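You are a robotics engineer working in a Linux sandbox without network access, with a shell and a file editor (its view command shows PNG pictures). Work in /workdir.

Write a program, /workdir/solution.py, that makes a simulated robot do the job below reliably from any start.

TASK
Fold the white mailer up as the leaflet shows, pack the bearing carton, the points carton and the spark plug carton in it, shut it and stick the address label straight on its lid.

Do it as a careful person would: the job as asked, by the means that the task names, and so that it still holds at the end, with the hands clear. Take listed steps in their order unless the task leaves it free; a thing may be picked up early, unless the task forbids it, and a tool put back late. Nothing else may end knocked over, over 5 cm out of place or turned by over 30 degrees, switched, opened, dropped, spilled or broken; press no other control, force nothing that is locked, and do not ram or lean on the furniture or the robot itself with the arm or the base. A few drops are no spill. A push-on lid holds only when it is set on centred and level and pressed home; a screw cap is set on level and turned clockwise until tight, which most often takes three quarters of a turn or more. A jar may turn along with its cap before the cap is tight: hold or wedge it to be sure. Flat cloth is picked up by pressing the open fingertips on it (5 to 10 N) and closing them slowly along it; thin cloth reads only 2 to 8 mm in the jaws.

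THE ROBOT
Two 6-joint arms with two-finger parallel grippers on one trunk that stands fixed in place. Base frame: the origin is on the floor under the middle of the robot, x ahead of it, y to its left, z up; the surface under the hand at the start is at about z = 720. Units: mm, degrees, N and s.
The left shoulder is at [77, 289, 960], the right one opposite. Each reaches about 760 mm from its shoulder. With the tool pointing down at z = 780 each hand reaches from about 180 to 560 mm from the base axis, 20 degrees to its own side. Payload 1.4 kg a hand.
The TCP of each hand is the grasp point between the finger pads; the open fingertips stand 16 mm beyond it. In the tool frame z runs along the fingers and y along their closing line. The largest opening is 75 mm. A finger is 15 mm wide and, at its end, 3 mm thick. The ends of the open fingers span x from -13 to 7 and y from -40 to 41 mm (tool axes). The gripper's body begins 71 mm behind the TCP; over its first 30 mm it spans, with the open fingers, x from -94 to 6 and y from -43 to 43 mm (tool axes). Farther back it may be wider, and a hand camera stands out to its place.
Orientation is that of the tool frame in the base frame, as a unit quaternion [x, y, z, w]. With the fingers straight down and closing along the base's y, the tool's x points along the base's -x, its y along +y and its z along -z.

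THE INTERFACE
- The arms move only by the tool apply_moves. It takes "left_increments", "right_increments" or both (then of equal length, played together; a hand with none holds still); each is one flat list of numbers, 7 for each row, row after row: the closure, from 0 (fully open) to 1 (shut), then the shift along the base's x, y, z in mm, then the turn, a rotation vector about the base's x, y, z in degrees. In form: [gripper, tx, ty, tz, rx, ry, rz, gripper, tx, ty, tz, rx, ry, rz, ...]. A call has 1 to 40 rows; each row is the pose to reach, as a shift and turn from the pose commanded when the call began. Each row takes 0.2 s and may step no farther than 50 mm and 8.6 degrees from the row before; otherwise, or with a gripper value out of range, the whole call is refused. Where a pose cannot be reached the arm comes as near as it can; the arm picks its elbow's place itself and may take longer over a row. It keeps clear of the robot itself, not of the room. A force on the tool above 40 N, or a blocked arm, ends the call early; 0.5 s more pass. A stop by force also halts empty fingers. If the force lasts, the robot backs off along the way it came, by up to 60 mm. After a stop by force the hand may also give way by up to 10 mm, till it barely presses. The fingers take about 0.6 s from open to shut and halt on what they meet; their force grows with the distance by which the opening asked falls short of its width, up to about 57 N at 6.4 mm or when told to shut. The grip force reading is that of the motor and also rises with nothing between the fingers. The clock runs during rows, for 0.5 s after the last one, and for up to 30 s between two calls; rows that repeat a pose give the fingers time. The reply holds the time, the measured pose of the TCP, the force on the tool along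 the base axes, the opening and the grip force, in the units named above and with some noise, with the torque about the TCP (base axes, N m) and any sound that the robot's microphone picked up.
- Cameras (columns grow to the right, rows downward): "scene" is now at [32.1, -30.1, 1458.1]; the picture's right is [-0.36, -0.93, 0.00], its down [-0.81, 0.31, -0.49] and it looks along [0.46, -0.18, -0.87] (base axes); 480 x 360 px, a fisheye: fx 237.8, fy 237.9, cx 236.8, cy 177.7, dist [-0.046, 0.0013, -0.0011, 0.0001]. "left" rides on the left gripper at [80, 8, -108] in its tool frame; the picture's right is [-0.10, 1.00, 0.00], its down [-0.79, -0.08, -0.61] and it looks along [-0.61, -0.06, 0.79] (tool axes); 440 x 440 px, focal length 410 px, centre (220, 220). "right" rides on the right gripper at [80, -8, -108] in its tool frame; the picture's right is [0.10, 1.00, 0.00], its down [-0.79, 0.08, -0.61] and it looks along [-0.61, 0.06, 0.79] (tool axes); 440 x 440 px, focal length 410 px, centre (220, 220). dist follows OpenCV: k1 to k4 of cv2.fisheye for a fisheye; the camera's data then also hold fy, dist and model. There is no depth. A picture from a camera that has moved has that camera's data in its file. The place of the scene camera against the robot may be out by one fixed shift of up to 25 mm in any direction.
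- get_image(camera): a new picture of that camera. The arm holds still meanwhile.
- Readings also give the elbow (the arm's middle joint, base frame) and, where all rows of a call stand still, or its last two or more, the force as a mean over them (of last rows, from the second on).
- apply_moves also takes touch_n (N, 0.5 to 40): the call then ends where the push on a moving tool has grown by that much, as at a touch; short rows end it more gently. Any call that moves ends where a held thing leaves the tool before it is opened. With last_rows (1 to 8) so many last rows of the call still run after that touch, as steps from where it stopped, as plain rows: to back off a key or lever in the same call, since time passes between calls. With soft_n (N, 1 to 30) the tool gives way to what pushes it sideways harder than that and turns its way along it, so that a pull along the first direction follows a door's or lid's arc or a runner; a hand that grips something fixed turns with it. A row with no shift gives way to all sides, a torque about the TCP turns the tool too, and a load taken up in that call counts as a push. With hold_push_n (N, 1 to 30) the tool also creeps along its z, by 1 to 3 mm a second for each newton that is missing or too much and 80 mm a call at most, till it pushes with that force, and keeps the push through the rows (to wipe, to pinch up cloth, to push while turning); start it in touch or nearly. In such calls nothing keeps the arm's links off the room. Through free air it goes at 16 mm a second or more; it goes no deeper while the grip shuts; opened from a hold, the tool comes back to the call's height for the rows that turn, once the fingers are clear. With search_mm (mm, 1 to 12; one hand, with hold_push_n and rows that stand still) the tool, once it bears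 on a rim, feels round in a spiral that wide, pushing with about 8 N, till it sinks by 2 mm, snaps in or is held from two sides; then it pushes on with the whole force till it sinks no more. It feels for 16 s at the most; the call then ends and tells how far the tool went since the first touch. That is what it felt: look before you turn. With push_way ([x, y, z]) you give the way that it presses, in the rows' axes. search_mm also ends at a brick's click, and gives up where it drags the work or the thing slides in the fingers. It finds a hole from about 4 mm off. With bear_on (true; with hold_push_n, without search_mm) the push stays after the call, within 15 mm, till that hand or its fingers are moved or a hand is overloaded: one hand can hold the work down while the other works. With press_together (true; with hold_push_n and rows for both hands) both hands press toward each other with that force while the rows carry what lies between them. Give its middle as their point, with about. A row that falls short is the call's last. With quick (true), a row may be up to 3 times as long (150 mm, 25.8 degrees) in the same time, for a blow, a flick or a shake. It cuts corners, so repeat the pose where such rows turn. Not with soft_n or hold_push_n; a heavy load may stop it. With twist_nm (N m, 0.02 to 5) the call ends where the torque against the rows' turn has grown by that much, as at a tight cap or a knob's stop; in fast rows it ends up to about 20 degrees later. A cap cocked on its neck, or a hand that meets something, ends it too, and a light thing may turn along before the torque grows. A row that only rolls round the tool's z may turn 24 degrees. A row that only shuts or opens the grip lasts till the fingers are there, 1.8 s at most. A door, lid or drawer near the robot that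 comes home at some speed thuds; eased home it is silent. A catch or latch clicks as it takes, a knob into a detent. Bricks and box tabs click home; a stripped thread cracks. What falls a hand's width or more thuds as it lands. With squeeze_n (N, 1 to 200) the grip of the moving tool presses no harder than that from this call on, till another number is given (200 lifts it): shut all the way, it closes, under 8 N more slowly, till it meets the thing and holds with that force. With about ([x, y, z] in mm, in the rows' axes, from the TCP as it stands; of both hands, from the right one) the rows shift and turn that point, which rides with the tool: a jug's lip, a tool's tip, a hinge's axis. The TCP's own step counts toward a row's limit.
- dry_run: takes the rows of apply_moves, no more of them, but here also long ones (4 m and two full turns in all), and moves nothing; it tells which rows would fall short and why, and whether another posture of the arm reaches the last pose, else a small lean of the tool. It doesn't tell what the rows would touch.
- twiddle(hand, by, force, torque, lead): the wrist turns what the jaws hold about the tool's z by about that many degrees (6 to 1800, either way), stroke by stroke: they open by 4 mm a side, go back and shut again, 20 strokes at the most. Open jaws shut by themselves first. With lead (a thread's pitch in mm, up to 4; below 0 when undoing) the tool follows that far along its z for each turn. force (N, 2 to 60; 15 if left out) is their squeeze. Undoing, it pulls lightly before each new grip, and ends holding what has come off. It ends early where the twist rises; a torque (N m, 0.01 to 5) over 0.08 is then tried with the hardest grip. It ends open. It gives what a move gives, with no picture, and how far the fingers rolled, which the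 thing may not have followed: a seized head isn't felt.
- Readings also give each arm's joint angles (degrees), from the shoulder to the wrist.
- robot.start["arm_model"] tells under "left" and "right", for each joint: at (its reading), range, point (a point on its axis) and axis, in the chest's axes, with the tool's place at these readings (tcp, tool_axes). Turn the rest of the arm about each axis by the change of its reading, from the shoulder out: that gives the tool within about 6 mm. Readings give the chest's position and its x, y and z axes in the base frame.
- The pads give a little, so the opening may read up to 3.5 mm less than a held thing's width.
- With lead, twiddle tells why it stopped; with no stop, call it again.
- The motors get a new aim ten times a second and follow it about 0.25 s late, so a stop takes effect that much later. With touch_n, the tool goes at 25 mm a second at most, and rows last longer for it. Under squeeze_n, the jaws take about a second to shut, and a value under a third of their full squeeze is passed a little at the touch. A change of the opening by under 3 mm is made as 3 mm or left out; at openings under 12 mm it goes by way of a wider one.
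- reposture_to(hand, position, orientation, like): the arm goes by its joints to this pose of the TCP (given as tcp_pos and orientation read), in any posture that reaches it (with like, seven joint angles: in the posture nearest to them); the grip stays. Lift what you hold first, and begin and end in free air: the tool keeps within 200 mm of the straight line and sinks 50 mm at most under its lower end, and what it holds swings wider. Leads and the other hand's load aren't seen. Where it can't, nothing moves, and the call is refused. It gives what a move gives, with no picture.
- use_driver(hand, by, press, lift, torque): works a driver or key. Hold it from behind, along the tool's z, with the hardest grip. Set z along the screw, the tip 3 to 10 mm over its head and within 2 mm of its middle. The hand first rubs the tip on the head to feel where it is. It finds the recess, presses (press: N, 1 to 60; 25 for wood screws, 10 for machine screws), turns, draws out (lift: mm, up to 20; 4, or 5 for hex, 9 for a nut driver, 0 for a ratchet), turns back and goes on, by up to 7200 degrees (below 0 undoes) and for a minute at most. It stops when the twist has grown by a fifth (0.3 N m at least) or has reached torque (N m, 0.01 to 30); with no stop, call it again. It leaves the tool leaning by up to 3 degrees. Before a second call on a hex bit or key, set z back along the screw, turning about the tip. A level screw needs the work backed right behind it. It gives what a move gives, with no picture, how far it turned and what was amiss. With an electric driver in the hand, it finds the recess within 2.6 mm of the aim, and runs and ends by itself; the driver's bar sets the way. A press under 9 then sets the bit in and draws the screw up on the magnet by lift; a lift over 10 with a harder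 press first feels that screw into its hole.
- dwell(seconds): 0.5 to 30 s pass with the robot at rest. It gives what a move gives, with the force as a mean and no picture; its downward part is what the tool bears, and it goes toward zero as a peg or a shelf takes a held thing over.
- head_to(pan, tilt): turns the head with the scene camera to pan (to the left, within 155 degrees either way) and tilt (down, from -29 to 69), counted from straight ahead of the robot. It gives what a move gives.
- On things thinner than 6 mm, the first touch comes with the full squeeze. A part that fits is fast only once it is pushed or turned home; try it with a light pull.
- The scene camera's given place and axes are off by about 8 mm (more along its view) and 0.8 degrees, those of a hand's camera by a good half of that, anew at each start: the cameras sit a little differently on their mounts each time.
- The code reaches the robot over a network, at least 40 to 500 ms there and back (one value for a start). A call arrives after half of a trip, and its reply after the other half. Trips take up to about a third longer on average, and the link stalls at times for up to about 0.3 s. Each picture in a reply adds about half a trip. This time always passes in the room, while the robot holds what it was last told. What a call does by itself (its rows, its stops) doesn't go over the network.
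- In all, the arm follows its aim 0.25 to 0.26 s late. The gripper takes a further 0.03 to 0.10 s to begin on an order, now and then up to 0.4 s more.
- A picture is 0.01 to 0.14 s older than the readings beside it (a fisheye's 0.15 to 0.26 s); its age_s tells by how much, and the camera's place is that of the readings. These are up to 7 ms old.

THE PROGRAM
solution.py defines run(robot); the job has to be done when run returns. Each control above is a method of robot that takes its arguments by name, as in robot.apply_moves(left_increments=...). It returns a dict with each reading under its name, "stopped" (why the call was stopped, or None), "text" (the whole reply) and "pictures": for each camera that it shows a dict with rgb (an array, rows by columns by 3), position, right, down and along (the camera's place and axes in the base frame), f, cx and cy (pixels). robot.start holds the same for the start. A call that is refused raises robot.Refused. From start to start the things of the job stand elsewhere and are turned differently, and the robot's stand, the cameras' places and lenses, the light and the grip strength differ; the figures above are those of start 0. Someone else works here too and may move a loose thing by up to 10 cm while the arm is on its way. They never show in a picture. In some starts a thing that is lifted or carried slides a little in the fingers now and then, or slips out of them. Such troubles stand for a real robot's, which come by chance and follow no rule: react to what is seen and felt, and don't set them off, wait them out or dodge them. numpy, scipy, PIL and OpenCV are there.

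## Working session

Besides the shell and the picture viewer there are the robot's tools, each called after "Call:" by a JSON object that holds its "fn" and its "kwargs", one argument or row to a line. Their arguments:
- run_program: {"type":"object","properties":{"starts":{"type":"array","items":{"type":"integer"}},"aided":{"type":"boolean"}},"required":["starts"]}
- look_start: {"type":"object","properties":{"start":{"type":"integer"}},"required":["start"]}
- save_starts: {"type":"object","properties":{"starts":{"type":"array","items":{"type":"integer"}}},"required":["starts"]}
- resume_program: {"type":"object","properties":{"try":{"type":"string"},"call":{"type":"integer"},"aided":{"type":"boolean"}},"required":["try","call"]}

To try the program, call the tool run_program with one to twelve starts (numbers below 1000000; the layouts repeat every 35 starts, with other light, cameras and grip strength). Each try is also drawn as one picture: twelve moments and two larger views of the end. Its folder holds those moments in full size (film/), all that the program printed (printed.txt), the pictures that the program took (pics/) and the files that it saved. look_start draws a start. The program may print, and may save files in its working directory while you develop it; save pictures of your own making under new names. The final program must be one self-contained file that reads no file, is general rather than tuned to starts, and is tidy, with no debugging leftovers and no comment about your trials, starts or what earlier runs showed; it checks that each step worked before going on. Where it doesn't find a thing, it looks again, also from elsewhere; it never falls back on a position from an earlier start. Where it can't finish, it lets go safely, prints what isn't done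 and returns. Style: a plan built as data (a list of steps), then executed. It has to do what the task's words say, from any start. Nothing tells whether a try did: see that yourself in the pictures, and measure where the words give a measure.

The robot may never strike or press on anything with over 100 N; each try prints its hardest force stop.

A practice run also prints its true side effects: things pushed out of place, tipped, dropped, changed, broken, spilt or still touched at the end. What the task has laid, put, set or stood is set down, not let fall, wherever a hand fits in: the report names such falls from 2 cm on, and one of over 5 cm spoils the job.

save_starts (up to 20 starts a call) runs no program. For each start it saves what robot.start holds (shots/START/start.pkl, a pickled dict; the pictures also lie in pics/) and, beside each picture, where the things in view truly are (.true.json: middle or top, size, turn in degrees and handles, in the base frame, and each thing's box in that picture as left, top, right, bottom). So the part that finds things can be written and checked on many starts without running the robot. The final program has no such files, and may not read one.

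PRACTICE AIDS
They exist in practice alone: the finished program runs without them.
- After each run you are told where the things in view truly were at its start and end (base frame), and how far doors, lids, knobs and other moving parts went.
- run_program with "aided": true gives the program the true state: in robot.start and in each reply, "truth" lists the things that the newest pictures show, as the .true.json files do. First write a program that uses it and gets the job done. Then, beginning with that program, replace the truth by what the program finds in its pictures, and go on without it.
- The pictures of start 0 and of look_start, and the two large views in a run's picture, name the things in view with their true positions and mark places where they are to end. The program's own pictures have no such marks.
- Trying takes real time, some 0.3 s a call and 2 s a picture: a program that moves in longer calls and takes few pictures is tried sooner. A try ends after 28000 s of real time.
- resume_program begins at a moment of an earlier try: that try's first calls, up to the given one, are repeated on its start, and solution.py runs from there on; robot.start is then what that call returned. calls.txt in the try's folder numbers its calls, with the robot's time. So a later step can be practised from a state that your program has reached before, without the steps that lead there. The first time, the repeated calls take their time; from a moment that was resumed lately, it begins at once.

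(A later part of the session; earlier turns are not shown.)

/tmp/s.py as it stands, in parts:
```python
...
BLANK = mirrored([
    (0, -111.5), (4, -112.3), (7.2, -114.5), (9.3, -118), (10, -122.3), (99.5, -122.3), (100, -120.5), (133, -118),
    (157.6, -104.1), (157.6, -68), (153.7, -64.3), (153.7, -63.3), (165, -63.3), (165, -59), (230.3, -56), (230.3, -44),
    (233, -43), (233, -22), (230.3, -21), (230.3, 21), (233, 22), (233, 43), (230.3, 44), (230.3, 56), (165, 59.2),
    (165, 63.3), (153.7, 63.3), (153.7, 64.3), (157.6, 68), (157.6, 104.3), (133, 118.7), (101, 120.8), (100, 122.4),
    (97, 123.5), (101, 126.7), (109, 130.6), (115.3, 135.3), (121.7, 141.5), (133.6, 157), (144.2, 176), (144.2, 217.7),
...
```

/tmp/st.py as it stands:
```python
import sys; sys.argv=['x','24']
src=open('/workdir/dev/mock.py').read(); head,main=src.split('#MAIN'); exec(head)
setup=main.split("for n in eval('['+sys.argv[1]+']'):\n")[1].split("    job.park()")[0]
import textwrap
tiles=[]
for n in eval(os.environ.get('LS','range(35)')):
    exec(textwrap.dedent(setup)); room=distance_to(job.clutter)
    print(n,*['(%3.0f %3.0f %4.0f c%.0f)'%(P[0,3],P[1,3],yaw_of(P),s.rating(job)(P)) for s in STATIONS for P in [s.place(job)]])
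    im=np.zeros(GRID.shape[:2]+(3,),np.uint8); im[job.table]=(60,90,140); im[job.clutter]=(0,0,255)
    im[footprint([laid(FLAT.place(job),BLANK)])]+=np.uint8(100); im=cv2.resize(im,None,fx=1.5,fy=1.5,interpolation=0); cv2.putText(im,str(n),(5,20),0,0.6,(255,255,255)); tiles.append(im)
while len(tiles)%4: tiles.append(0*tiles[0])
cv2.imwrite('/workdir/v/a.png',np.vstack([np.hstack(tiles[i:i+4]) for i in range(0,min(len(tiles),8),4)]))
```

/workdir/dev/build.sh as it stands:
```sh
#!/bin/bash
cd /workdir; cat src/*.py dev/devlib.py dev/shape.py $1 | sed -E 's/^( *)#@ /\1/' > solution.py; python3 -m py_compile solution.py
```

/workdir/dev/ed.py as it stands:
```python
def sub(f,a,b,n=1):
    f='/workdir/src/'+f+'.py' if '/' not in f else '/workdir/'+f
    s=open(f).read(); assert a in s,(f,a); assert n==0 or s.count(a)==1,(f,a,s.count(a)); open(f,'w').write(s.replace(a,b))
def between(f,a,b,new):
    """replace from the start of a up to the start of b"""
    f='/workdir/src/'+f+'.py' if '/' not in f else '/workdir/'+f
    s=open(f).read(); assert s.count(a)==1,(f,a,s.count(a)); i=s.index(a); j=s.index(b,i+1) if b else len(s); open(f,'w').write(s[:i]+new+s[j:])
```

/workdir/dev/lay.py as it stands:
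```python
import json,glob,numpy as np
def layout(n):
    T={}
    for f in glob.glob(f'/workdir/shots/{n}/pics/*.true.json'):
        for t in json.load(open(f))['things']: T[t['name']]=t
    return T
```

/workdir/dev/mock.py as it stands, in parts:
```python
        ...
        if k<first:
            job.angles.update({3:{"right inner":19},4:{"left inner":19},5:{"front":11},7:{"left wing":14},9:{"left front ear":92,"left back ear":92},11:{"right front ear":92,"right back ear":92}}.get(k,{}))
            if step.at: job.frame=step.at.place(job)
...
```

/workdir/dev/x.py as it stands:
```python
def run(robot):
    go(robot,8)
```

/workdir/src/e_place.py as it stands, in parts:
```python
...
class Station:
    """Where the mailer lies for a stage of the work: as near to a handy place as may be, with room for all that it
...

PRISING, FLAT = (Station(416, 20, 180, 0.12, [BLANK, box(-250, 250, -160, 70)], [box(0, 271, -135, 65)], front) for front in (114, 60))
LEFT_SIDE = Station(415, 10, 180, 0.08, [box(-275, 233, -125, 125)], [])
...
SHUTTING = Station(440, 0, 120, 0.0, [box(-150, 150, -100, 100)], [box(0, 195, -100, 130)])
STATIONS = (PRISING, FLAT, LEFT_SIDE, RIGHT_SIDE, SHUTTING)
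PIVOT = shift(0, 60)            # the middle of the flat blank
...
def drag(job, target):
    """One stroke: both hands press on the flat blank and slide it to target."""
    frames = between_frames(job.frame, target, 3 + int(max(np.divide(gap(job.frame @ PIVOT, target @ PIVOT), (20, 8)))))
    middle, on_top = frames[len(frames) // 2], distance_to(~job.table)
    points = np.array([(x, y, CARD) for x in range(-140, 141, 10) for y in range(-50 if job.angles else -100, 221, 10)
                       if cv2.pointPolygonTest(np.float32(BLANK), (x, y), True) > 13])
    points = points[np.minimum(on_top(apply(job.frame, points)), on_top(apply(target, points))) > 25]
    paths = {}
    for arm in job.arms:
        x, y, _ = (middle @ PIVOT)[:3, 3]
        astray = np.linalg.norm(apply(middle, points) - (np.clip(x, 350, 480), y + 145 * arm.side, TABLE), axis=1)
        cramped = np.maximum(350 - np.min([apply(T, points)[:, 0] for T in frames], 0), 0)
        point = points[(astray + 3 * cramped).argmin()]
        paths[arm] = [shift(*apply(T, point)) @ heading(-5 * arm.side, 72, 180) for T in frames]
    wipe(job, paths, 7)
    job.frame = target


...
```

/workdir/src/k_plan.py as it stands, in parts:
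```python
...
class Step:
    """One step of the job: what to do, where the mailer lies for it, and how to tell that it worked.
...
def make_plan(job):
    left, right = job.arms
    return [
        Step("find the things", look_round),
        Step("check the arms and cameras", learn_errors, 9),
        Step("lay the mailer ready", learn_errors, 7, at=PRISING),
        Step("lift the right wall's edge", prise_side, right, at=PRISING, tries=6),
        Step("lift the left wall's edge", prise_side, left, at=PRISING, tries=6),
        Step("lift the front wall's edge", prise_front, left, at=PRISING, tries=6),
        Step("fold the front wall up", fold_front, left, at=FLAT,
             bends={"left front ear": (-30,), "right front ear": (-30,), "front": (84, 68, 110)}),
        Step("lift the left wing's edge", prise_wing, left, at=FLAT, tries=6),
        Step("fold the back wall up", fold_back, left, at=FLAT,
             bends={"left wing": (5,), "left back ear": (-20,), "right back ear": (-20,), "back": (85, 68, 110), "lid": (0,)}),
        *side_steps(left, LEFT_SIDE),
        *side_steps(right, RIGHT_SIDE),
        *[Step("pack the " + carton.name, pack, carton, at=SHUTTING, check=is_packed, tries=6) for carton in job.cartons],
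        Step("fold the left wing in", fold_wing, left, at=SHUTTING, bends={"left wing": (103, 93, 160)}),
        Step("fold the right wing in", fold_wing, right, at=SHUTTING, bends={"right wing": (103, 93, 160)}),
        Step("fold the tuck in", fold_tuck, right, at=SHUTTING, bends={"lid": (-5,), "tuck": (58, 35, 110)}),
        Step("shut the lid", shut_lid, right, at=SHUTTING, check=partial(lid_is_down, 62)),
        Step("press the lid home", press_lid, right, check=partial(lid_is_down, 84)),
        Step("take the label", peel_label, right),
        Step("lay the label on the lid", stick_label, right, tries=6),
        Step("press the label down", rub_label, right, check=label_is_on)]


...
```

View /workdir/v/a.png

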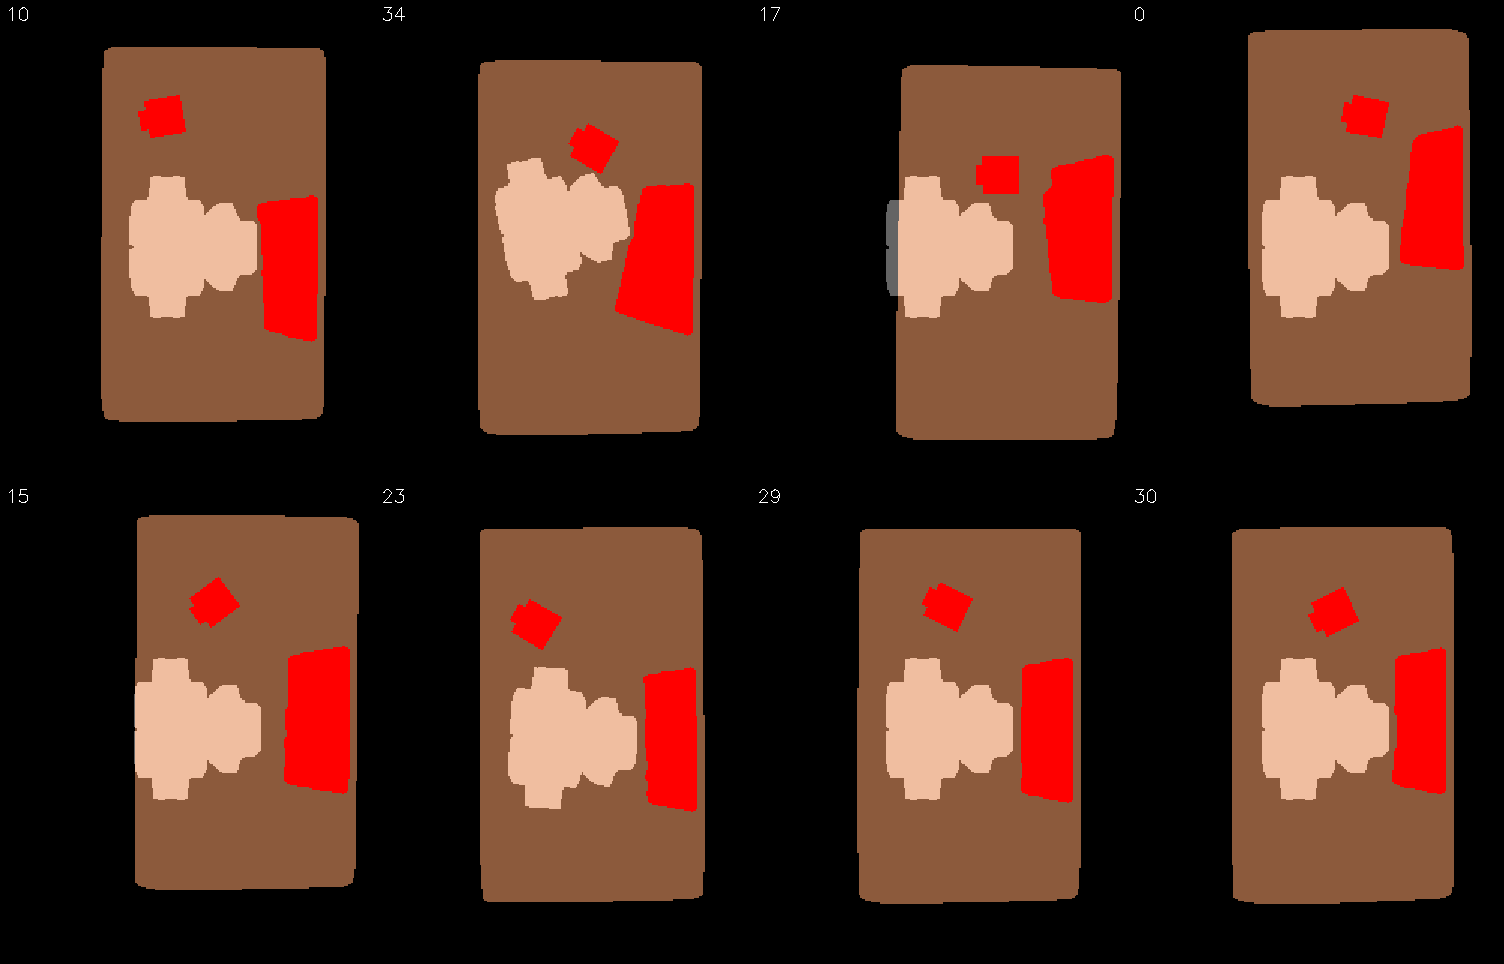

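```bash
cd /workdir/dev; python3 - <<'E'
from ed import *
sub('e_place','PRISING, FLAT = (','NEAR = Station(370, 70, 180, 0.12, [BLANK], [], 25)\nPRISING, FLAT = (')
sub('e_place','STATIONS = (PRISING,','STATIONS = (NEAR, PRISING,')
sub('e_place','for y in range(-50 if job.angles else -100, 221, 10)','for y in (range(-50, 111, 10) if job.angles else range(-100, 221, 10))')
sub('k_plan','''learn_errors, 7, at=PRISING),
''','''learn_errors, 7, at=NEAR),
        Step("lift the left wing's edge", prise_wing, left, at=NEAR, tries=6),
''')
sub('k_plan','''        Step("lift the left wing's edge", prise_wing, left, at=FLAT, tries=6),
''','')
E
sed -i 's/{3:{"right inner":19},4:{"left inner":19},5:{"front":11},7:{"left wing":14},/{4:{"right inner":19},5:{"left inner":19},6:{"front":11},3:{"left wing":14},/' mock.py
cd ..; printf 'def run(robot):\n    go(robot)\n' > dev/x.py; dev/build.sh dev/x.py; cat dev/devlib.py | head -150; python3 /tmp/st.py
```

```text
import pickle, os, sys, copyreg, time
REAL={}
import builtins
def print(*a,**k):
    if 'file' in k or globals().get('MOCK'): return builtins.print(*a,**k)
    with open('out.txt','a') as f: builtins.print(*a,file=f,**k)
    if str(a[0]).startswith(('Trouble','GAVE','Not done','The mailer is')): builtins.print(*[str(x)[:200] for x in a])
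np.set_printoptions(precision=1,suppress=True,linewidth=200)
class Spy:
    """dev wrapper: counts calls, keeps the newest truth"""
    def __init__(s,robot,n=0): s.r=robot; s.n=n; s.start=robot.start; s.Refused=robot.Refused; s.truth={t['name']:t for t in robot.start.get('truth',[])}; s.last=robot.start
    def __getattr__(s,k):
        def f(**a):
            t0=time.time(); r=getattr(s.r,k)(**a); s.n+=1; s.last=r; REAL[k]=REAL.get(k,0)+time.time()-t0
            s.truth={t['name']:t for t in r.get('truth',[])}
            for key in r:
                if 'sound' in key or 'hear' in key or 'short' in key or 'reach' in key: print('   [%d] %s: %s'%(s.n,key,r[key]))
            for line in r.get('text','').splitlines():
                if re.search('click|thud|heard|crack',line): print('   [%d] TEXT'%s.n,line[:200])
            if r.get('stopped'): print('   [%d] STOP'%s.n,r['stopped'])
            return r
        return f
def _arm(name,d):
    a=Arm.__new__(Arm); a.__dict__.update(d); return a
class P(pickle.Pickler):
    def persistent_id(s,o):
        if isinstance(o,Spy): return 'spy'
        if isinstance(o,(type,type(_arm))) and globals().get(o.__name__) is o: return 'cls:'+o.__name__
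    def reducer_override(s,o):
        if globals().get(type(o).__name__) is type(o) and not isinstance(o,(type,Spy)): return copyreg._reconstructor,(type(o),object,None),o.__dict__
        return NotImplemented
def save(job,name):
    spy=job.rig.robot; job.assume=None
    with open(f'ck_{name}.pkl','wb') as f: P(f).dump((job,spy.n))
    print('CHECKPOINT',name,'call',spy.n)
def restore(robot,run,name):
    spy=Spy(robot)
    class U(pickle.Unpickler):
        def persistent_load(s,pid): return spy if pid=='spy' else globals()[pid[4:]]
    job,spy.n=U(open(f'/workdir/runs/{run}/ck_{name}.pkl','rb')).load()
    for a in job.arms: a.push=np.r_[a.push,np.zeros(6-len(a.push))]; a.extra=getattr(a,'extra',np.zeros(3)); a.adrift=getattr(a,'adrift',False)
    JOBS[:]=[job]; job.rig.jolts=[]; job.held=None; job.firmer={}; job.pinch=getattr(job,'pinch',None)
    for a in job.arms: a.load=getattr(a,'load',0)
    return job
JOBS=[]
AB={'left':'L','right':'R','front':'f','back':'b','outer':'out','inner':'in','wall':'W','ear':'E','lid':'lid','wing':'wing','top':'top','tuck':'tuck','flap':''}
def angles(job):
    T=job.rig.robot.truth; s=' '.join(''.join(AB[w] for w in n.split()[2:])+'=%d'%round(t['now']) for n,t in sorted(T.items()) if 'now' in t)
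    m=T.get('white mailer')
    return s+(' | %s yaw %.0f tilt %s'%([int(v) for v in m['centre']],m['yaw'],m['tilt']) if m else '')
def where(job,arm):
    B=np.eye(4) if job.frame is None else job.frame
    return "%s %s F%s w%.0f"%(arm.name[0],apply(inv(B),arm.tip[:3,3]),rotate(inv(B),arm.force),arm.opening)
def show(job,label,*cams):
    job.rig.wait()
    for c in cams:
        r=job.rig.call('get_image',camera=c); cv2.imwrite('s_%03d_%s_%s.png'%(job.rig.robot.n,label.replace(' ','_'),c),r['pictures'][c]['rgb'][...,::-1])
    print(f'[{job.rig.robot.n}]',label,*[where(job,a) for a in job.arms if a.tip[2,3]<915 or abs(a.tip[1,3])<400],'|',angles(job))
def brief(job,label,arm,cam,*keys,wait=0):
    if wait: job.rig.wait()
    for c in cam.split():
        r=job.rig.call('get_image',camera=c); cv2.imwrite('s_%03d_%s_%s.png'%(job.rig.robot.n,label.replace(' ','_'),c),r['pictures'][c]['rgb'][...,::-1])
    print(f'[{job.rig.robot.n}]',label,where(job,arm),'g%.0f'%arm.grip_force,*[w for w in angles(job).split() if w.split('=')[0] in keys],angles(job).partition('|')[2].replace(', ',',').replace('yaw ','').replace(' tilt 0','') if keys else '')
_wait=Rig.wait
def _logged(s,seconds=0.5):
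    _wait(s,seconds)
    if isinstance(s.robot,Spy):
        with open('log.txt','a') as f:
            for a in s.arms: print(a.side,*a.aim,*a.q,*a.force,*s.robot.last[a.name+'_wrist_torque'],file=f)
Rig.wait=_logged
import re
def dry(job,arm,tips):
    origin=chain(arm.side,arm.aim)[0]; flat=[]
    for T in tips:
        T=T@inv(TIP); flat+=[1-arm.width/OPEN,*(T[:3,3]-origin[:3,3]),*rotvec(T@inv(origin))]
    return job.rig.robot.dry_run(**{arm.name+'_increments':[float(v) for v in flat]})
def finger(T,toward,width):
    return T@shift(0,-np.sign(T[:3,1]@toward)*(width/2+2),0)
def seen_tip(job,arm):
    v=job.look(arm); f,info,share=match_blank(v,job.frame,6)
    return inv(f)@arm.tip_at(arm.q),share
def now(job,name): return job.rig.robot.truth.get('white mailer '+name,{}).get('now',np.nan)
def quick_carry(job,arm,src,dst,width,z=6):
    rig=job.rig; best=None
    for k in (0,90,180,270):
        for lean in (0,15,30,40):
            G=rz(k)@tool((0,0,z+5*sin(lean)),(sin(lean),0,-cos(lean)),(-1,0,0)); room=min(arm.solve(P@shift(z=h)@G)[1] for P in (src,dst) for h in (0,80))-lean/3
            if best is None or room>best[0]: best=room,G
    G=best[1]; rig.swing({arm:src@shift(z=90)@G}); rig.move({arm:[Way(src@shift(z=30)@G,width=75)]}); rig.settle(arm); rig.move({arm:[src@G]},60)
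    rig.send({arm:[(arm.aim,0)]},squeeze_n=8); rig.move({arm:[src@shift(z=60)@G,dst@shift(z=60)@G,dst@shift(z=10)@G]}); rig.move({arm:[dst@G]},30); rig.send({arm:[(arm.aim,75)]},squeeze_n=200); rig.move({arm:[dst@shift(z=90)@G]})
def true_frame(job):
    t=job.rig.robot.truth.get('white mailer')
    if t and not globals().get('MOCK'): job.frame=on_table(t['centre'][0],t['centre'][1],t['yaw'])
    return job.frame
def ori(az,el,roll): return rz(az)@ry(90+el)@rz(180+roll)
_rmove=Rig.move
def _lmove(s,paths,speed=120.0,**o):
    _rmove(s,paths,speed,**o)
    if isinstance(s.robot,Spy) and not globals().get('MOCK'):
        with open('moves.txt','a') as f:
            B=JOBS[0].frame if JOBS and JOBS[0].frame is not None else np.eye(4)
            print(s.robot.n,*['%s want%s miss%s push%s w%.0f g%.0f dq%s'%(a.name[0],apply(inv(B),a.wanted[:3,3]).round(),rotate(inv(B),(a.tip-a.wanted)[:3,3]).round(),rotate(inv(B),a.push[:3]),a.opening,a.grip_force,(a.aim-a.q).round()) for a in paths],file=f)
Rig.move=_lmove
NOTE=[]; LEANS=[]; LOADS=[]
def log_view(job,view,name):
    if globals().get('MOCK'): return
    spy=job.rig.robot; p=spy.last['pictures'][name]
    pickle.dump(dict(picture=p,pose=view.pose,free=np.packbits(view.free>0),truth=spy.truth,frame=job.frame,angles=job.angles),open('v_%04d_%s.pkl'%(spy.n,name),'wb'))
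def short(n): return ''.join(AB[w] for w in n.split())
def true_angles(job):
    out={}
    for n,t in job.rig.robot.truth.items():
        if 'now' in t: out[' '.join(w for w in n.split()[2:] if w not in('wall','flap') and not(w=='lid' and 'lid ' in n))]=t['now']
    return out
def log_locate(job,frame,angles,share,unsure):
    t=job.rig.robot.truth.get('white mailer'); A=true_angles(job)
    print('[%d] at'%job.rig.robot.n,frame[:2,3].round(),'%.1f'%yaw_of(frame),'share %.2f'%share,'err %s'%np.r_[frame[:2,3]-t['centre'][:2],wrap(yaw_of(frame)-t['yaw'])] if t else '',
          *['%s=%.0f%s'%(short(n),a,'/%.0f'%A[n] if n in A else '') for n,a in angles.items() if n in unsure or abs(a-A.get(n,a))>6])
def log_map(job,view):
    im=np.dstack([view.plan(view.rgb[...,k]) for k in (2,1,0)]).astype(np.uint8); im[job.clutter,2]=255; im[job.table&~grown(job.table,-1)]=(255,0,255)
    for c in job.cartons: cv2.polylines(im,[cell(laid(c.frame,rectangle(*c.size[:2]))).round().astype(np.int32)],True,(0,255,0))
    cv2.imwrite('map_%d.png'%job.rig.robot.n,im.transpose(1,0,2)[::-1,::-1])
    for n,f in [(c.name,c.frame) for c in job.cartons]+[('address label',job.label)]:
        t=job.rig.robot.truth.get(n); print('   ',n,f[:2,3].round(),round(yaw_of(f)),t and np.r_[f[:2,3]-t['centre'][:2],(yaw_of(f)-t['yaw']+45)%90-45])
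STRICT=False
def play(robot,first=0,last=99,source=None):
    """dev driver: steps first..last, a checkpoint after each"""
    job=restore(robot,*source) if source else Job(Spy(robot)); JOBS[:]=[job]; job.assume={}
    cs=job.cartons; job.cartons=job.all=getattr(job,'all',list(cs)); plan=make_plan(job); job.cartons=cs
    for k,step in list(enumerate(plan))[first:last+1]:
        print('==',k,step.title,time.strftime('%H:%M:%S'),{a:round(b) for a,b in REAL.items()},'cpu %.0f'%time.process_time()); REAL.clear(); LEANS.clear(); LOADS.clear(); job.assume=dict(job.angles)
        ok=carry_out(job,step)
        if LEANS: print('   lean',max(LEANS,key=lambda l:l[1]))
        if LOADS: print('   load',max(LOADS,key=lambda l:l[1]))
        if not ok: print('GAVE UP',step.title); show(job,'failed','scene','left','right'); return job
        save(job,'s%d'%k)
    if last>=len(plan)-1: job.park(); show(job,'end','scene'); print('The mailer is done')
    return job

def auto(robot):
    """the checkpoint whose time matches this resumed start"""
    import glob
    t=robot.start['t']; best=None
    if t<0.5: return None,0
    for f in sorted(glob.glob('/workdir/runs/*/out.txt')):
        d=os.path.dirname(f)
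        if not os.path.exists(d+'/calls.txt') or not glob.glob(d+'/ck_*'): continue
        T={int(l.split()[0]):float(l.split()[1]) for l in open(d+'/calls.txt') if l[0].isdigit()}
        for name,n in re.findall(r'CHECKPOINT (\S+) call (\d+)',open(f).read()):
            if int(n) in T and (best is None or abs(T[int(n)]-t)<=best[0]): best=abs(T[int(n)]-t),os.path.basename(d),name
0 (370  70  -90 c0) (416  20  -90 c0) (416  20  -90 c0) (415  10  -90 c0) (395  10  -90 c0) (440   0  -90 c0)
1 (370  70  -90 c0) (416  40  -88 c0) (416  40  -88 c0) (415  40  -88 c0) (395 130  -90 c7) (440  20  -90 c0)
2 (370  70  -90 c0) (416  20  -90 c0) (416  20  -90 c0) (415  10  -90 c0) (389  50  -89 c1) (440   0  -90 c0)
3 (370  70  -90 c0) (416  20  -90 c0) (416  20  -90 c0) (415  10  -90 c0) (395  10  -90 c0) (440   0  -90 c0)
4 (370  70  -90 c0) (410  20  -90 c0) (410  20  -90 c0) (415  10  -90 c0) (395  90  -88 c3) (440   0  -90 c0)
5 (370  70  -90 c0) (410  20  -90 c0) (410  20  -90 c0) (415  10  -90 c0) (395  10  -90 c0) (440   0  -90 c0)
6 (370  70  -90 c0) (416   0  -92 c0) (416   0  -92 c0) (409  40  -88 c1) (389 130  -86 c6) (440  30  -90 c0)
7 (370  70  -90 c0) (416  20  -90 c0) (416  20  -90 c0) (415  10  -90 c0) (389 100  -87 c4) (440   0  -90 c0)
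8 (370  70  -90 c0) (416  20  -90 c0) (416  20  -90 c0) (415  10  -90 c0) (389  40  -89 c1) (440   0  -90 c0)
9 (370  70  -90 c0) (416  20  -90 c0) (416  20  -90 c0) (415  10  -90 c0) (383  70  -88 c2) (440   0  -90 c0)
10 (370  70  -90 c0) (404  20  -90 c1) (404  20  -90 c1) (415  10  -90 c0) (395  30  -89 c0) (440   0  -90 c0)
11 (370  70  -90 c0) (416  70  -84 c1) (416  70  -84 c1) (415  30  -88 c0) (389 150  -86 c8) (440   0  -90 c0)
12 (370  70  -90 c0) (410  50  -86 c1) (410  50  -86 c1) (415  30  -88 c0) (395 140  -86 c7) (440   0  -90 c0)
13 (352  70  -90 c2) (404 160  -73 c9) (404 160  -73 c9) (415  10  -90 c0) (395  50  -89 c1) (440   0  -90 c0)
14 (358 110  -85 c2) (410 140  -76 c6) (410 140  -76 c6) (415  10  -90 c0) (395  70  -88 c1) (440   0  -90 c0)
15 (370  70  -90 c0) (418  20  -90 c0) (416  20  -90 c0) (415  10  -90 c0) (395  20  -90 c0) (440   0  -90 c0)
16 (370  70  -90 c0) (416  20  -90 c0) (416  20  -90 c0) (415  10  -90 c0) (395  40  -89 c0) (440   0  -90 c0)
17 (371  70  -90 c0) (448  20  -90 c7) (416  20  -90 c0) (415  10  -90 c0) (395   0  -90 c0) (440   0  -90 c0)
18 (370  70  -90 c0) (419  20  -90 c0) (416  20  -90 c0) (415  10  -90 c0) (395  50  -89 c1) (440   0  -90 c0)
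19 (370  70  -90 c0) (414  20  -90 c0) (416  20  -90 c0) (415  10  -90 c0) (395  90  -88 c3) (440   0  -90 c0)
20 (370  70  -90 c0) (404 120  -78 c6) (404 120  -78 c6) (415  90  -84 c3) (389 210  -84 c17) (440  70  -90 c2)
21 (370  70  -90 c0) (423  20  -90 c0) (416  20  -90 c0) (415  30  -88 c0) (395 100  -87 c3) (440   0  -90 c0)
22 (370  70  -90 c0) (414 130  -77 c5) (398  30  -93 c4) (415 100  -83 c3) (395 220  -84 c18) (440  70  -90 c2)
23 (370  70  -90 c0) (416  50  -86 c0) (416  50  -86 c0) (415  10  -90 c0) (395 130  -86 c6) (440   0  -90 c0)
24 (370  70  -90 c0) (416  40  -88 c0) (416  40  -88 c0) (415  20  -89 c0) (395 130  -86 c6) (440   0  -90 c0)
25 (370  70  -90 c0) (410  20  -90 c0) (410  20  -90 c0) (415  10  -90 c0) (395  90  -88 c3) (440   0  -90 c0)
26 (370  70  -90 c0) (416 160  -69 c9) (416 160  -69 c9) (415  10  -90 c0) (395 100  -87 c3) (440   0  -90 c0)
27 (370  70  -90 c0) (423  30  -89 c0) (416  30  -89 c0) (415  10  -90 c0) (395 110  -87 c4) (440   0  -90 c0)
28 (370  70  -90 c0) (416  20  -90 c0) (416  20  -90 c0) (415  10  -90 c0) (389  50  -93 c2) (440   0  -90 c0)
29 (370  70  -90 c0) (416  20  -90 c0) (416  20  -90 c0) (415  10  -90 c0) (389  50  -89 c1) (440   0  -90 c0)
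30 (370  70  -90 c0) (416  20  -90 c0) (416  20  -90 c0) (415  10  -90 c0) (389  70  -88 c2) (440   0  -90 c0)
31 (370  70  -90 c0) (416  20  -90 c0) (416  20  -90 c0) (415  10  -90 c0) (395  50  -89 c1) (440   0  -90 c0)
32 (370  70  -90 c0) (419  30  -89 c0) (416  30  -89 c0) (415  10  -90 c0) (377  10  -94 c3) (440  50  -90 c1)
33 (370  70  -90 c0) (404  60  -85 c2) (404  60  -85 c2) (409 110  -82 c4) (389 200  -88 c16) (434  90  -90 c3)
34 (364  30  -95 c1) (386 -40 -101 c9) (386 -40 -101 c9) (415  10  -90 c0) (389  90  -88 c3) (440   0  -90 c0)
```

```bash
cd /workdir; (python3 -u dev/mock.py "*range(0,18)" 2 8 > /tmp/m1.txt 2>&1 &) ; python3 -u dev/mock.py "*range(18,35)" 2 8 > /tmp/m2.txt 2>&1; sleep 15; cat /tmp/m1.txt /tmp/m2.txt | grep -vE "BLOCK|^   [0-9]+ s|aside" | cut -c1-120 | sed 's/\[(3.*//' | tr '\n' ' ' | sed 's/####/\n/g; s/  */ /g' | cut -c1-260
```

```text
 layout 0 gripped 11 75.0 0.1 gripped 14 0 0.1 gripped 17 0 0.1 set down [0. 0. 0.] gripped 11 48.0 0.1 gripped 14 0 0.1 gripped 17 0 0.1 set down [0. 0. 0.] drag [440. -84.] 41 drag [407. -63.] -2 drag [377. -8.] -46 drag [370. 70.] -90 prise press 22.2 -18 1
 layout 1 gripped 11 75.0 0.1 gripped 14 0 0.1 gripped 17 0 0.1 set down [0. 0. 0.] gripped 11 48.0 0.1 gripped 14 0 0.1 gripped 17 0 0.1 set down [0. 0. 0.] drag [383. 60.] -175 drag [365. 76.] -133 drag [370. 70.] -90 prise press 22.2 -18 17.6 drag [416. 40.
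 layout 2 gripped 11 48.0 0.1 gripped 14 0 0.1 gripped 17 0 0.1 set down [0. 0. 0.] drag [436. 49.] -124 drag [370. 70.] -90 prise press 22.2 -18 17.6 drag [416. 20.] -90 prise press 22.0 -20 16.9 prise press 22.0 -20 16.9 prise press 29.0 0 29.3 
 layout 3 gripped 11 75.0 0.0 gripped 14 0 0.0 gripped 17 0 0.0 set down [0. 0. 0.] gripped 11 64.0 0.0 gripped 14 0 0.0 gripped 17 0 0.0 set down [0. 0. 0.] drag [412. 13.] -48 drag [370. 70.] -90 prise press 22.2 -18 17.6 drag [416. 20.] -90 prise press 22.0
 layout 4 gripped 11 75.0 0.2 gripped 14 0 0.2 gripped 17 0 0.2 set down [0. 0. 0.] drag [436. -19.] -15 drag [393. 18.] -53 drag [370. 70.] -90 prise press 22.2 -18 17.6 drag [410. 20.] -90 prise press 22.0 -20 16.9 prise press 22.0 -20 16.9 prise press 29.0 
 layout 5 gripped 11 75.0 0.1 gripped 14 0 0.1 gripped 17 0 0.1 set down [0. 0. 0.] gripped 11 48.0 0.1 gripped 14 0 0.1 gripped 17 0 0.1 set down [0. 0. 0.] drag [391. 16.] -116 drag [370. 70.] -90 prise press 22.2 -18 17.6 drag [410. 20.] -90 prise press 22.
 layout 6 gripped 11 75.0 0.2 gripped 14 0 0.2 gripped 17 0 0.2 set down [0. 0. 0.] gripped 11 64.0 0.0 gripped 14 0 0.0 gripped 17 0 0.0 set down [0. 0. 0.] prise press 16.7 -30 13.2 drag [416. 0.] -92 prise press 22.0 -20 16.9 prise press 22.0 -20 16.9 prise
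 layout 7 gripped 11 75.0 0.0 gripped 14 0 0.0 gripped 17 0 0.0 set down [0. 0. 0.] drag [370. 70.] -90 prise press 22.2 -18 17.6 drag [416. 20.] -90 prise press 22.0 -20 16.9 prise press 22.0 -20 16.9 prise press 29.0 0 29.3 
 layout 8 gripped 11 75.0 0.1 gripped 14 0 0.1 gripped 17 0 0.1 set down [0. 0. 0.] gripped 11 48.0 0.1 gripped 14 0 0.1 gripped 17 0 0.1 set down [0. 0. 0.] drag [398. 21.] -107 drag [370. 70.] -90 prise press 22.2 -18 17.6 drag [416. 20.] -90 prise press 22.
 layout 9 gripped 11 75.0 0.1 gripped 14 0 0.1 gripped 17 0 0.1 set down [0. 0. 0.] drag [370. 70.] -90 prise press 22.2 -18 17.6 drag [416. 20.] -90 prise press 22.0 -20 16.9 prise press 22.0 -20 16.9 prise press 29.0 0 29.3 
 layout 10 gripped 11 75.0 0.1 gripped 14 0 0.1 gripped 17 0 0.1 set down [0. 0. 0.] gripped 11 64.0 0.0 gripped 14 0 0.0 gripped 17 0 0.0 set down [0. 0. 0.] gripped 11 48.0 0.1 gripped 14 0 0.1 gripped 17 0 0.1 set down [0. 0. 0.] drag [370. 70.] -90 prise p
 layout 11 gripped 11 75.0 0.1 gripped 14 0 0.1 gripped 17 0 0.1 set down [0. 0. 0.] drag [370. 70.] -90 prise press 22.2 -18 17.6 drag [416. 70.] -84 prise press 22.0 -20 16.9 prise press 22.0 -20 16.9 prise press 29.0 0 29.3 
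 layout 12 gripped 11 75.0 0.1 gripped 14 0 0.1 gripped 17 0 0.1 set down [0. 0. 0.] gripped 11 48.0 0.1 gripped 14 0 0.1 gripped 17 0 0.1 set down [0. 0. 0.] drag [428. -50.] -29 drag [411. -13.] -29 drag [383. 24.] -59 drag [370. 70.] -90 prise press 22.2 -1
 layout 13 gripped 11 48.0 0.0 gripped 14 0 0.0 gripped 17 0 0.0 set down [0. 0. 0.] drag [375. 26.] -25 drag [349. 48.] -58 drag [340. 80.] -90 drag [352. 70.] -90 prise press 22.7 -18 18.0 drag [340. 80.] -90 drag [343. 63.] -73 drag [373. 111.] -73 drag [40
 layout 14 gripped 11 75.0 0.1 gripped 14 0 0.1 gripped 17 0 0.1 set down [0. 0. 0.] gripped 11 48.0 0.1 gripped 14 0 0.1 gripped 17 0 0.1 set down [0. 0. 0.] drag [335. 46.] -77 drag [358. 110.] -85 prise press 22.7 -18 18.0 drag [362. 105.] -76 drag [410. 14
 layout 15 gripped 11 75.0 0.0 gripped 14 0 0.0 gripped 17 0 0.0 set down [0. 0. 0.] gripped 11 64.0 0.1 gripped 14 0 0.1 gripped 17 0 0.1 set down [0. 0. 0.] gripped 11 48.0 0.0 gripped 14 0 0.0 gripped 17 0 0.0 set down [0. 0. 0.] drag [370. 70.] -90 prise p
 layout 16 gripped 11 75.0 0.1 gripped 14 0 0.1 gripped 17 0 0.1 set down [0. 0. 0.] gripped 11 64.0 0.1 gripped 14 0 0.1 gripped 17 0 0.1 set down [0. 0. 0.] drag [388. 141.] -167 drag [369. 113.] -128 drag [370. 70.] -90 prise press 22.2 -18 17.6 drag [416. 
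 layout 17 gripped 11 64.0 0.2 gripped 14 0 0.2 gripped 17 0 0.2 set down [0. 0. 0.] drag [371. 70.] -90 prise press 22.1 -18 17.5 drag [448. 20.] -90 prise press 22.0 -20 16.9 prise press 22.0 -20 16.9 prise press 29.0 0 29.3 drag [416. 20.] -90 
 layout 18 gripped 11 75.0 0.0 gripped 14 0 0.0 gripped 17 0 0.0 set down [0. 0. 0.] gripped 11 64.0 0.1 gripped 14 0 0.1 gripped 17 0 0.1 set down [0. 0. 0.] drag [370. 70.] -90 prise press 22.2 -18 17.6 drag [419. 20.] -90 prise press 22.0 -20 16.9 prise pre
 layout 19 gripped 11 75.0 0.0 gripped 14 0 0.0 gripped 17 0 0.0 set down [0. 0. 0.] gripped 11 64.0 0.1 gripped 14 0 0.1 gripped 17 0 0.1 set down [0. 0. 0.] drag [416. 57.] -58 drag [370. 70.] -90 prise press 22.2 -18 17.6 drag [414. 20.] -90 prise press 22.
 layout 20 gripped 11 75.0 0.0 gripped 14 0 0.0 gripped 17 0 0.0 set down [0. 0. 0.] drag [438. 40.] -2 drag [438. 60.] -2 drag [397. 78.] -46 drag [370. 70.] -90 prise press 22.2 -18 17.6 drag [404. 120.] -78 prise press 22.0 -20 16.9 prise press 22.0 -20 16.
 layout 21 gripped 11 75.0 0.1 gripped 14 0 0.1 gripped 17 0 0.1 set down [0. 0. 0.] gripped 11 48.0 0.1 gripped 14 0 0.1 gripped 17 0 0.1 set down [0. 0. 0.] drag [370. 70.] -90 prise press 22.2 -18 17.6 drag [423. 20.] -90 prise press 22.0 -20 16.9 prise pre
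 layout 22 gripped 11 64.0 0.0 gripped 14 0 0.0 gripped 17 0 0.0 set down [0. 0. 0.] gripped 11 48.0 0.0 gripped 14 0 0.0 gripped 17 0 0.0 set down [0. 0. 0.] drag [433. 126.] -123 drag [370. 70.] -90 prise press 22.2 -18 17.6 drag [414. 130.] -77 prise press 
 layout 23 gripped 11 75.0 0.1 gripped 14 0 0.1 gripped 17 0 0.1 set down [0. 0. 0.] drag [370. 70.] -90 prise press 22.2 -18 17.6 drag [416. 50.] -86 prise press 22.0 -20 16.9 prise press 22.0 -20 16.9 prise press 29.0 0 29.3 
 layout 24 gripped 11 75.0 0.0 gripped 14 0 0.0 gripped 17 0 0.0 set down [0. 0. 0.] gripped 11 64.0 0.1 gripped 14 0 0.1 gripped 17 0 0.1 set down [0. 0. 0.] drag [439. 107.] -158 drag [396. 94.] -124 drag [370. 70.] -90 prise press 22.2 -18 17.6 drag [416. 4
 layout 25 gripped 11 75.0 0.2 gripped 14 0 0.2 gripped 17 0 0.2 set down [0. 0. 0.] drag [370. 70.] -90 prise press 22.2 -18 17.6 drag [410. 20.] -90 prise press 22.0 -20 16.9 prise press 22.0 -20 16.9 prise press 29.0 0 29.3 
 layout 26 gripped 11 75.0 0.2 gripped 14 0 0.2 gripped 17 0 0.2 set down [0. 0. 0.] gripped 11 48.0 0.2 gripped 14 0 0.2 gripped 17 0 0.2 set down [0. 0. 0.] drag [370. 70.] -90 prise press 22.2 -18 17.6 drag [360. 140.] -90 drag [364. 119.] -69 drag [416. 16
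 layout 27 gripped 11 75.0 0.1 gripped 14 0 0.1 gripped 17 0 0.1 set down [0. 0. 0.] drag [405. 96.] -127 drag [370. 70.] -90 prise press 22.2 -18 17.6 drag [423. 30.] -89 prise press 22.0 -20 16.9 prise press 22.0 -20 16.9 prise press 29.0 0 29.3 
 layout 28 drag [455. 72.] -168 drag [402. 80.] -129 drag [370. 70.] -90 prise press 22.2 -18 17.6 drag [416. 20.] -90 prise press 22.0 -20 16.9 prise press 22.0 -20 16.9 prise press 29.0 0 29.3 
 layout 29 gripped 11 75.0 0.0 gripped 14 0 0.0 gripped 17 0 0.0 set down [0. 0. 0.] drag [392. 34.] -119 drag [370. 70.] -90 prise press 22.2 -18 17.6 drag [416. 20.] -90 prise press 22.0 -20 16.9 prise press 22.0 -20 16.9 prise press 29.0 0 29.3 
 layout 30 gripped 11 48.0 0.0 gripped 14 0 0.0 gripped 17 0 0.0 set down [0. 0. 0.] drag [379. 25.] -104 drag [370. 70.] -90 prise press 22.2 -18 17.6 drag [416. 20.] -90 prise press 22.0 -20 16.9 prise press 22.0 -20 16.9 prise press 29.0 0 29.3 
 layout 31 gripped 11 64.0 0.0 gripped 14 0 0.0 gripped 17 0 0.0 set down [0. 0. 0.] gripped 11 48.0 0.1 gripped 14 0 0.1 gripped 17 0 0.1 set down [0. 0. 0.] drag [370. 70.] -90 prise press 22.2 -18 17.6 drag [416. 20.] -90 prise press 22.0 -20 16.9 prise pre
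 layout 32 gripped 11 75.0 0.0 gripped 14 0 0.0 gripped 17 0 0.0 set down [0. 0. 0.] gripped 11 64.0 0.0 gripped 14 0 0.0 gripped 17 0 0.0 set down [0. 0. 0.] drag [370. 70.] -90 prise press 22.2 -18 17.6 drag [419. 30.] -89 prise press 22.0 -20 16.9 prise pre
 layout 33 gripped 11 64.0 0.1 gripped 14 0 0.1 gripped 17 0 0.1 set down [0. 0. 0.] gripped 11 48.0 0.1 gripped 14 0 0.1 gripped 17 0 0.1 set down [0. 0. 0.] drag [419. 60.] -1 drag [377. 78.] -46 drag [370. 70.] -90 prise press 22.2 -18 17.6 drag [404. 60.] 
 layout 34 gripped 11 48.0 0.0 gripped 14 0 0.0 gripped 17 0 0.0 set down [0. 0. 0.] drag [418. -40.] -2 drag [389. -29.] -33 drag [369. -3.] -64 drag [364. 30.] -95 prise press 19.8 -22 15.3 drag [386. -40.] -101 prise press 22.0 -20 16.9 prise press 22.0 -20
```

```bash
cd /workdir/dev; python3 - <<'E'
from ed import *
sub('e_place','NEAR = Station(370, 70, 180, 0.12,','NEAR = Station(370, 80, 180, 0.04,')
E
cd ..; dev/build.sh dev/x.py; grep -hE "FAILED|lean|MIX|tight" /tmp/m1.txt /tmp/m2.txt | head; python3 -u dev/mock.py "6,34,13,14,26" 2 4 | grep -vE "gripped|set down|BLOCK" | cut -c1-150
```

```text
    do2475/fold_back1871:  lean right 10
    do2475/fold_back1881:  lean right 10
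    fold_fron1803/<lambda>1744:  lean right 13 BLOCK -5 r 17.7
    do2475/fold_back1871:  lean right 15
    do2475/fold_back1872:  lean right 11 BLOCK 0 r 5.0
    do2475/fold_back1875:  lean right 11 BLOCK -12 r 9.6
    do2475/fold_back1879:  lean right 11 BLOCK -8 r 10.5
    do2475/fold_back1881:  lean right 15
    do2475/fold_fron1781:  lean left 10
   tight swing left -3 [594.  66. 792.] [198, 0]
#### layout 6 [(370, 80, -90), (416, 0, -92), (416, 0, -92), (409, 40, -88), (389, 130, -86), (440, 30, -90)]
   aside bearing carton [482. 288.] 159 -> [500. 400.] 110 left 12 52
   aside points carton [ 425. -264.] -99 -> [ 420. -340.] 0 right 12 40
    drag [370.  80.] -90
   prise press 22.3 -18 17.7
    drag [380.  60.] -90
    drag [416.   0.] -92
   prise press 22.0 -20 16.9
   5 s
#### layout 34 [(364, 20, -92), (386, -40, -101), (386, -40, -101), (415, 10, -90), (389, 90, -88), (440, 0, -90)]
   aside spark plug carton [280. 291.] -53 -> [340. 360.] -40 left 14 24
    drag [418. -60.] -2
    drag [389. -45.] -32
    drag [370. -16.] -62
    drag [364.  20.] -92
   prise press 18.9 -26 14.7
    drag [360.   3.] -92
    drag [386. -40.] -101
   prise press 22.0 -20 16.9
   5 s
#### layout 13 [(352, 80, -90), (404, 160, -73), (404, 160, -73), (415, 10, -90), (395, 50, -89), (440, 0, -90)]
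   aside spark plug carton [283. 360.] 71 -> [400. 480.] 20 left 14 24
    drag [375.  26.] -25
    drag [349.  48.] -58
    drag [340.  80.] -90
    drag [352.  80.] -90
   prise press 22.7 -18 18.0
    drag [340. 100.] -90
    drag [343.  83.] -73
    drag [404. 160.] -73
   prise press 22.0 -20 16.9
   6 s
#### layout 14 [(358, 120, -88), (410, 140, -76), (410, 140, -76), (415, 10, -90), (395, 70, -88), (440, 0, -90)]
   aside bearing carton [411. 326.] 74 -> [480. 420.] 110 left 12 52
   aside spark plug carton [253. 385.] 135 -> [360. 460.] -140 left 13 24
    drag [335.  51.] -78
    drag [358. 120.] -88
   prise press 22.7 -18 18.0
    drag [360. 138.] -88
    drag [362. 125.] -76
    drag [410. 140.] -76
   prise press 22.0 -20 16.9
   6 s
#### layout 26 [(370, 80, -90), (416, 160, -69), (416, 160, -69), (415, 10, -90), (395, 100, -87), (440, 0, -90)]
   aside bearing carton [580. 225.] 2 -> [480. 420.] 20 left 12 52
   aside spark plug carton [397. 281.] -27 -> [380. 480.] 20 left 14 24
    drag [373.  25.] -93
   prise press 18.4 -26 14.4
    drag [367.  84.] -93
    drag [360. 143.] -93
    drag [364. 119.] -69
    drag [416. 160.] -69
   prise press 21.7 -20 16.7
   6 s
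```

```bash
cd /workdir/dev; python3 - <<'E'
from ed import *
sub('e_place','NEAR = Station(370, 80, 180, 0.04,','NEAR = Station(368, 90, 180, 0.04,')
E
cd ..; dev/build.sh dev/x.py; cat dev/queue.txt 2>/dev/null; tail -5 solution.py
```

```text
    if room<10: out.append('ROOM=%.0f q=%s'%(room,q.round()))
    if (P[4][0]<205 and P[4][2]<975) or ((p[:,0]<165)&(p[:,2]>800)&(p[:,2]<920)).any(): out.append('DECK')
    return out
def run(robot):
    go(robot)
```

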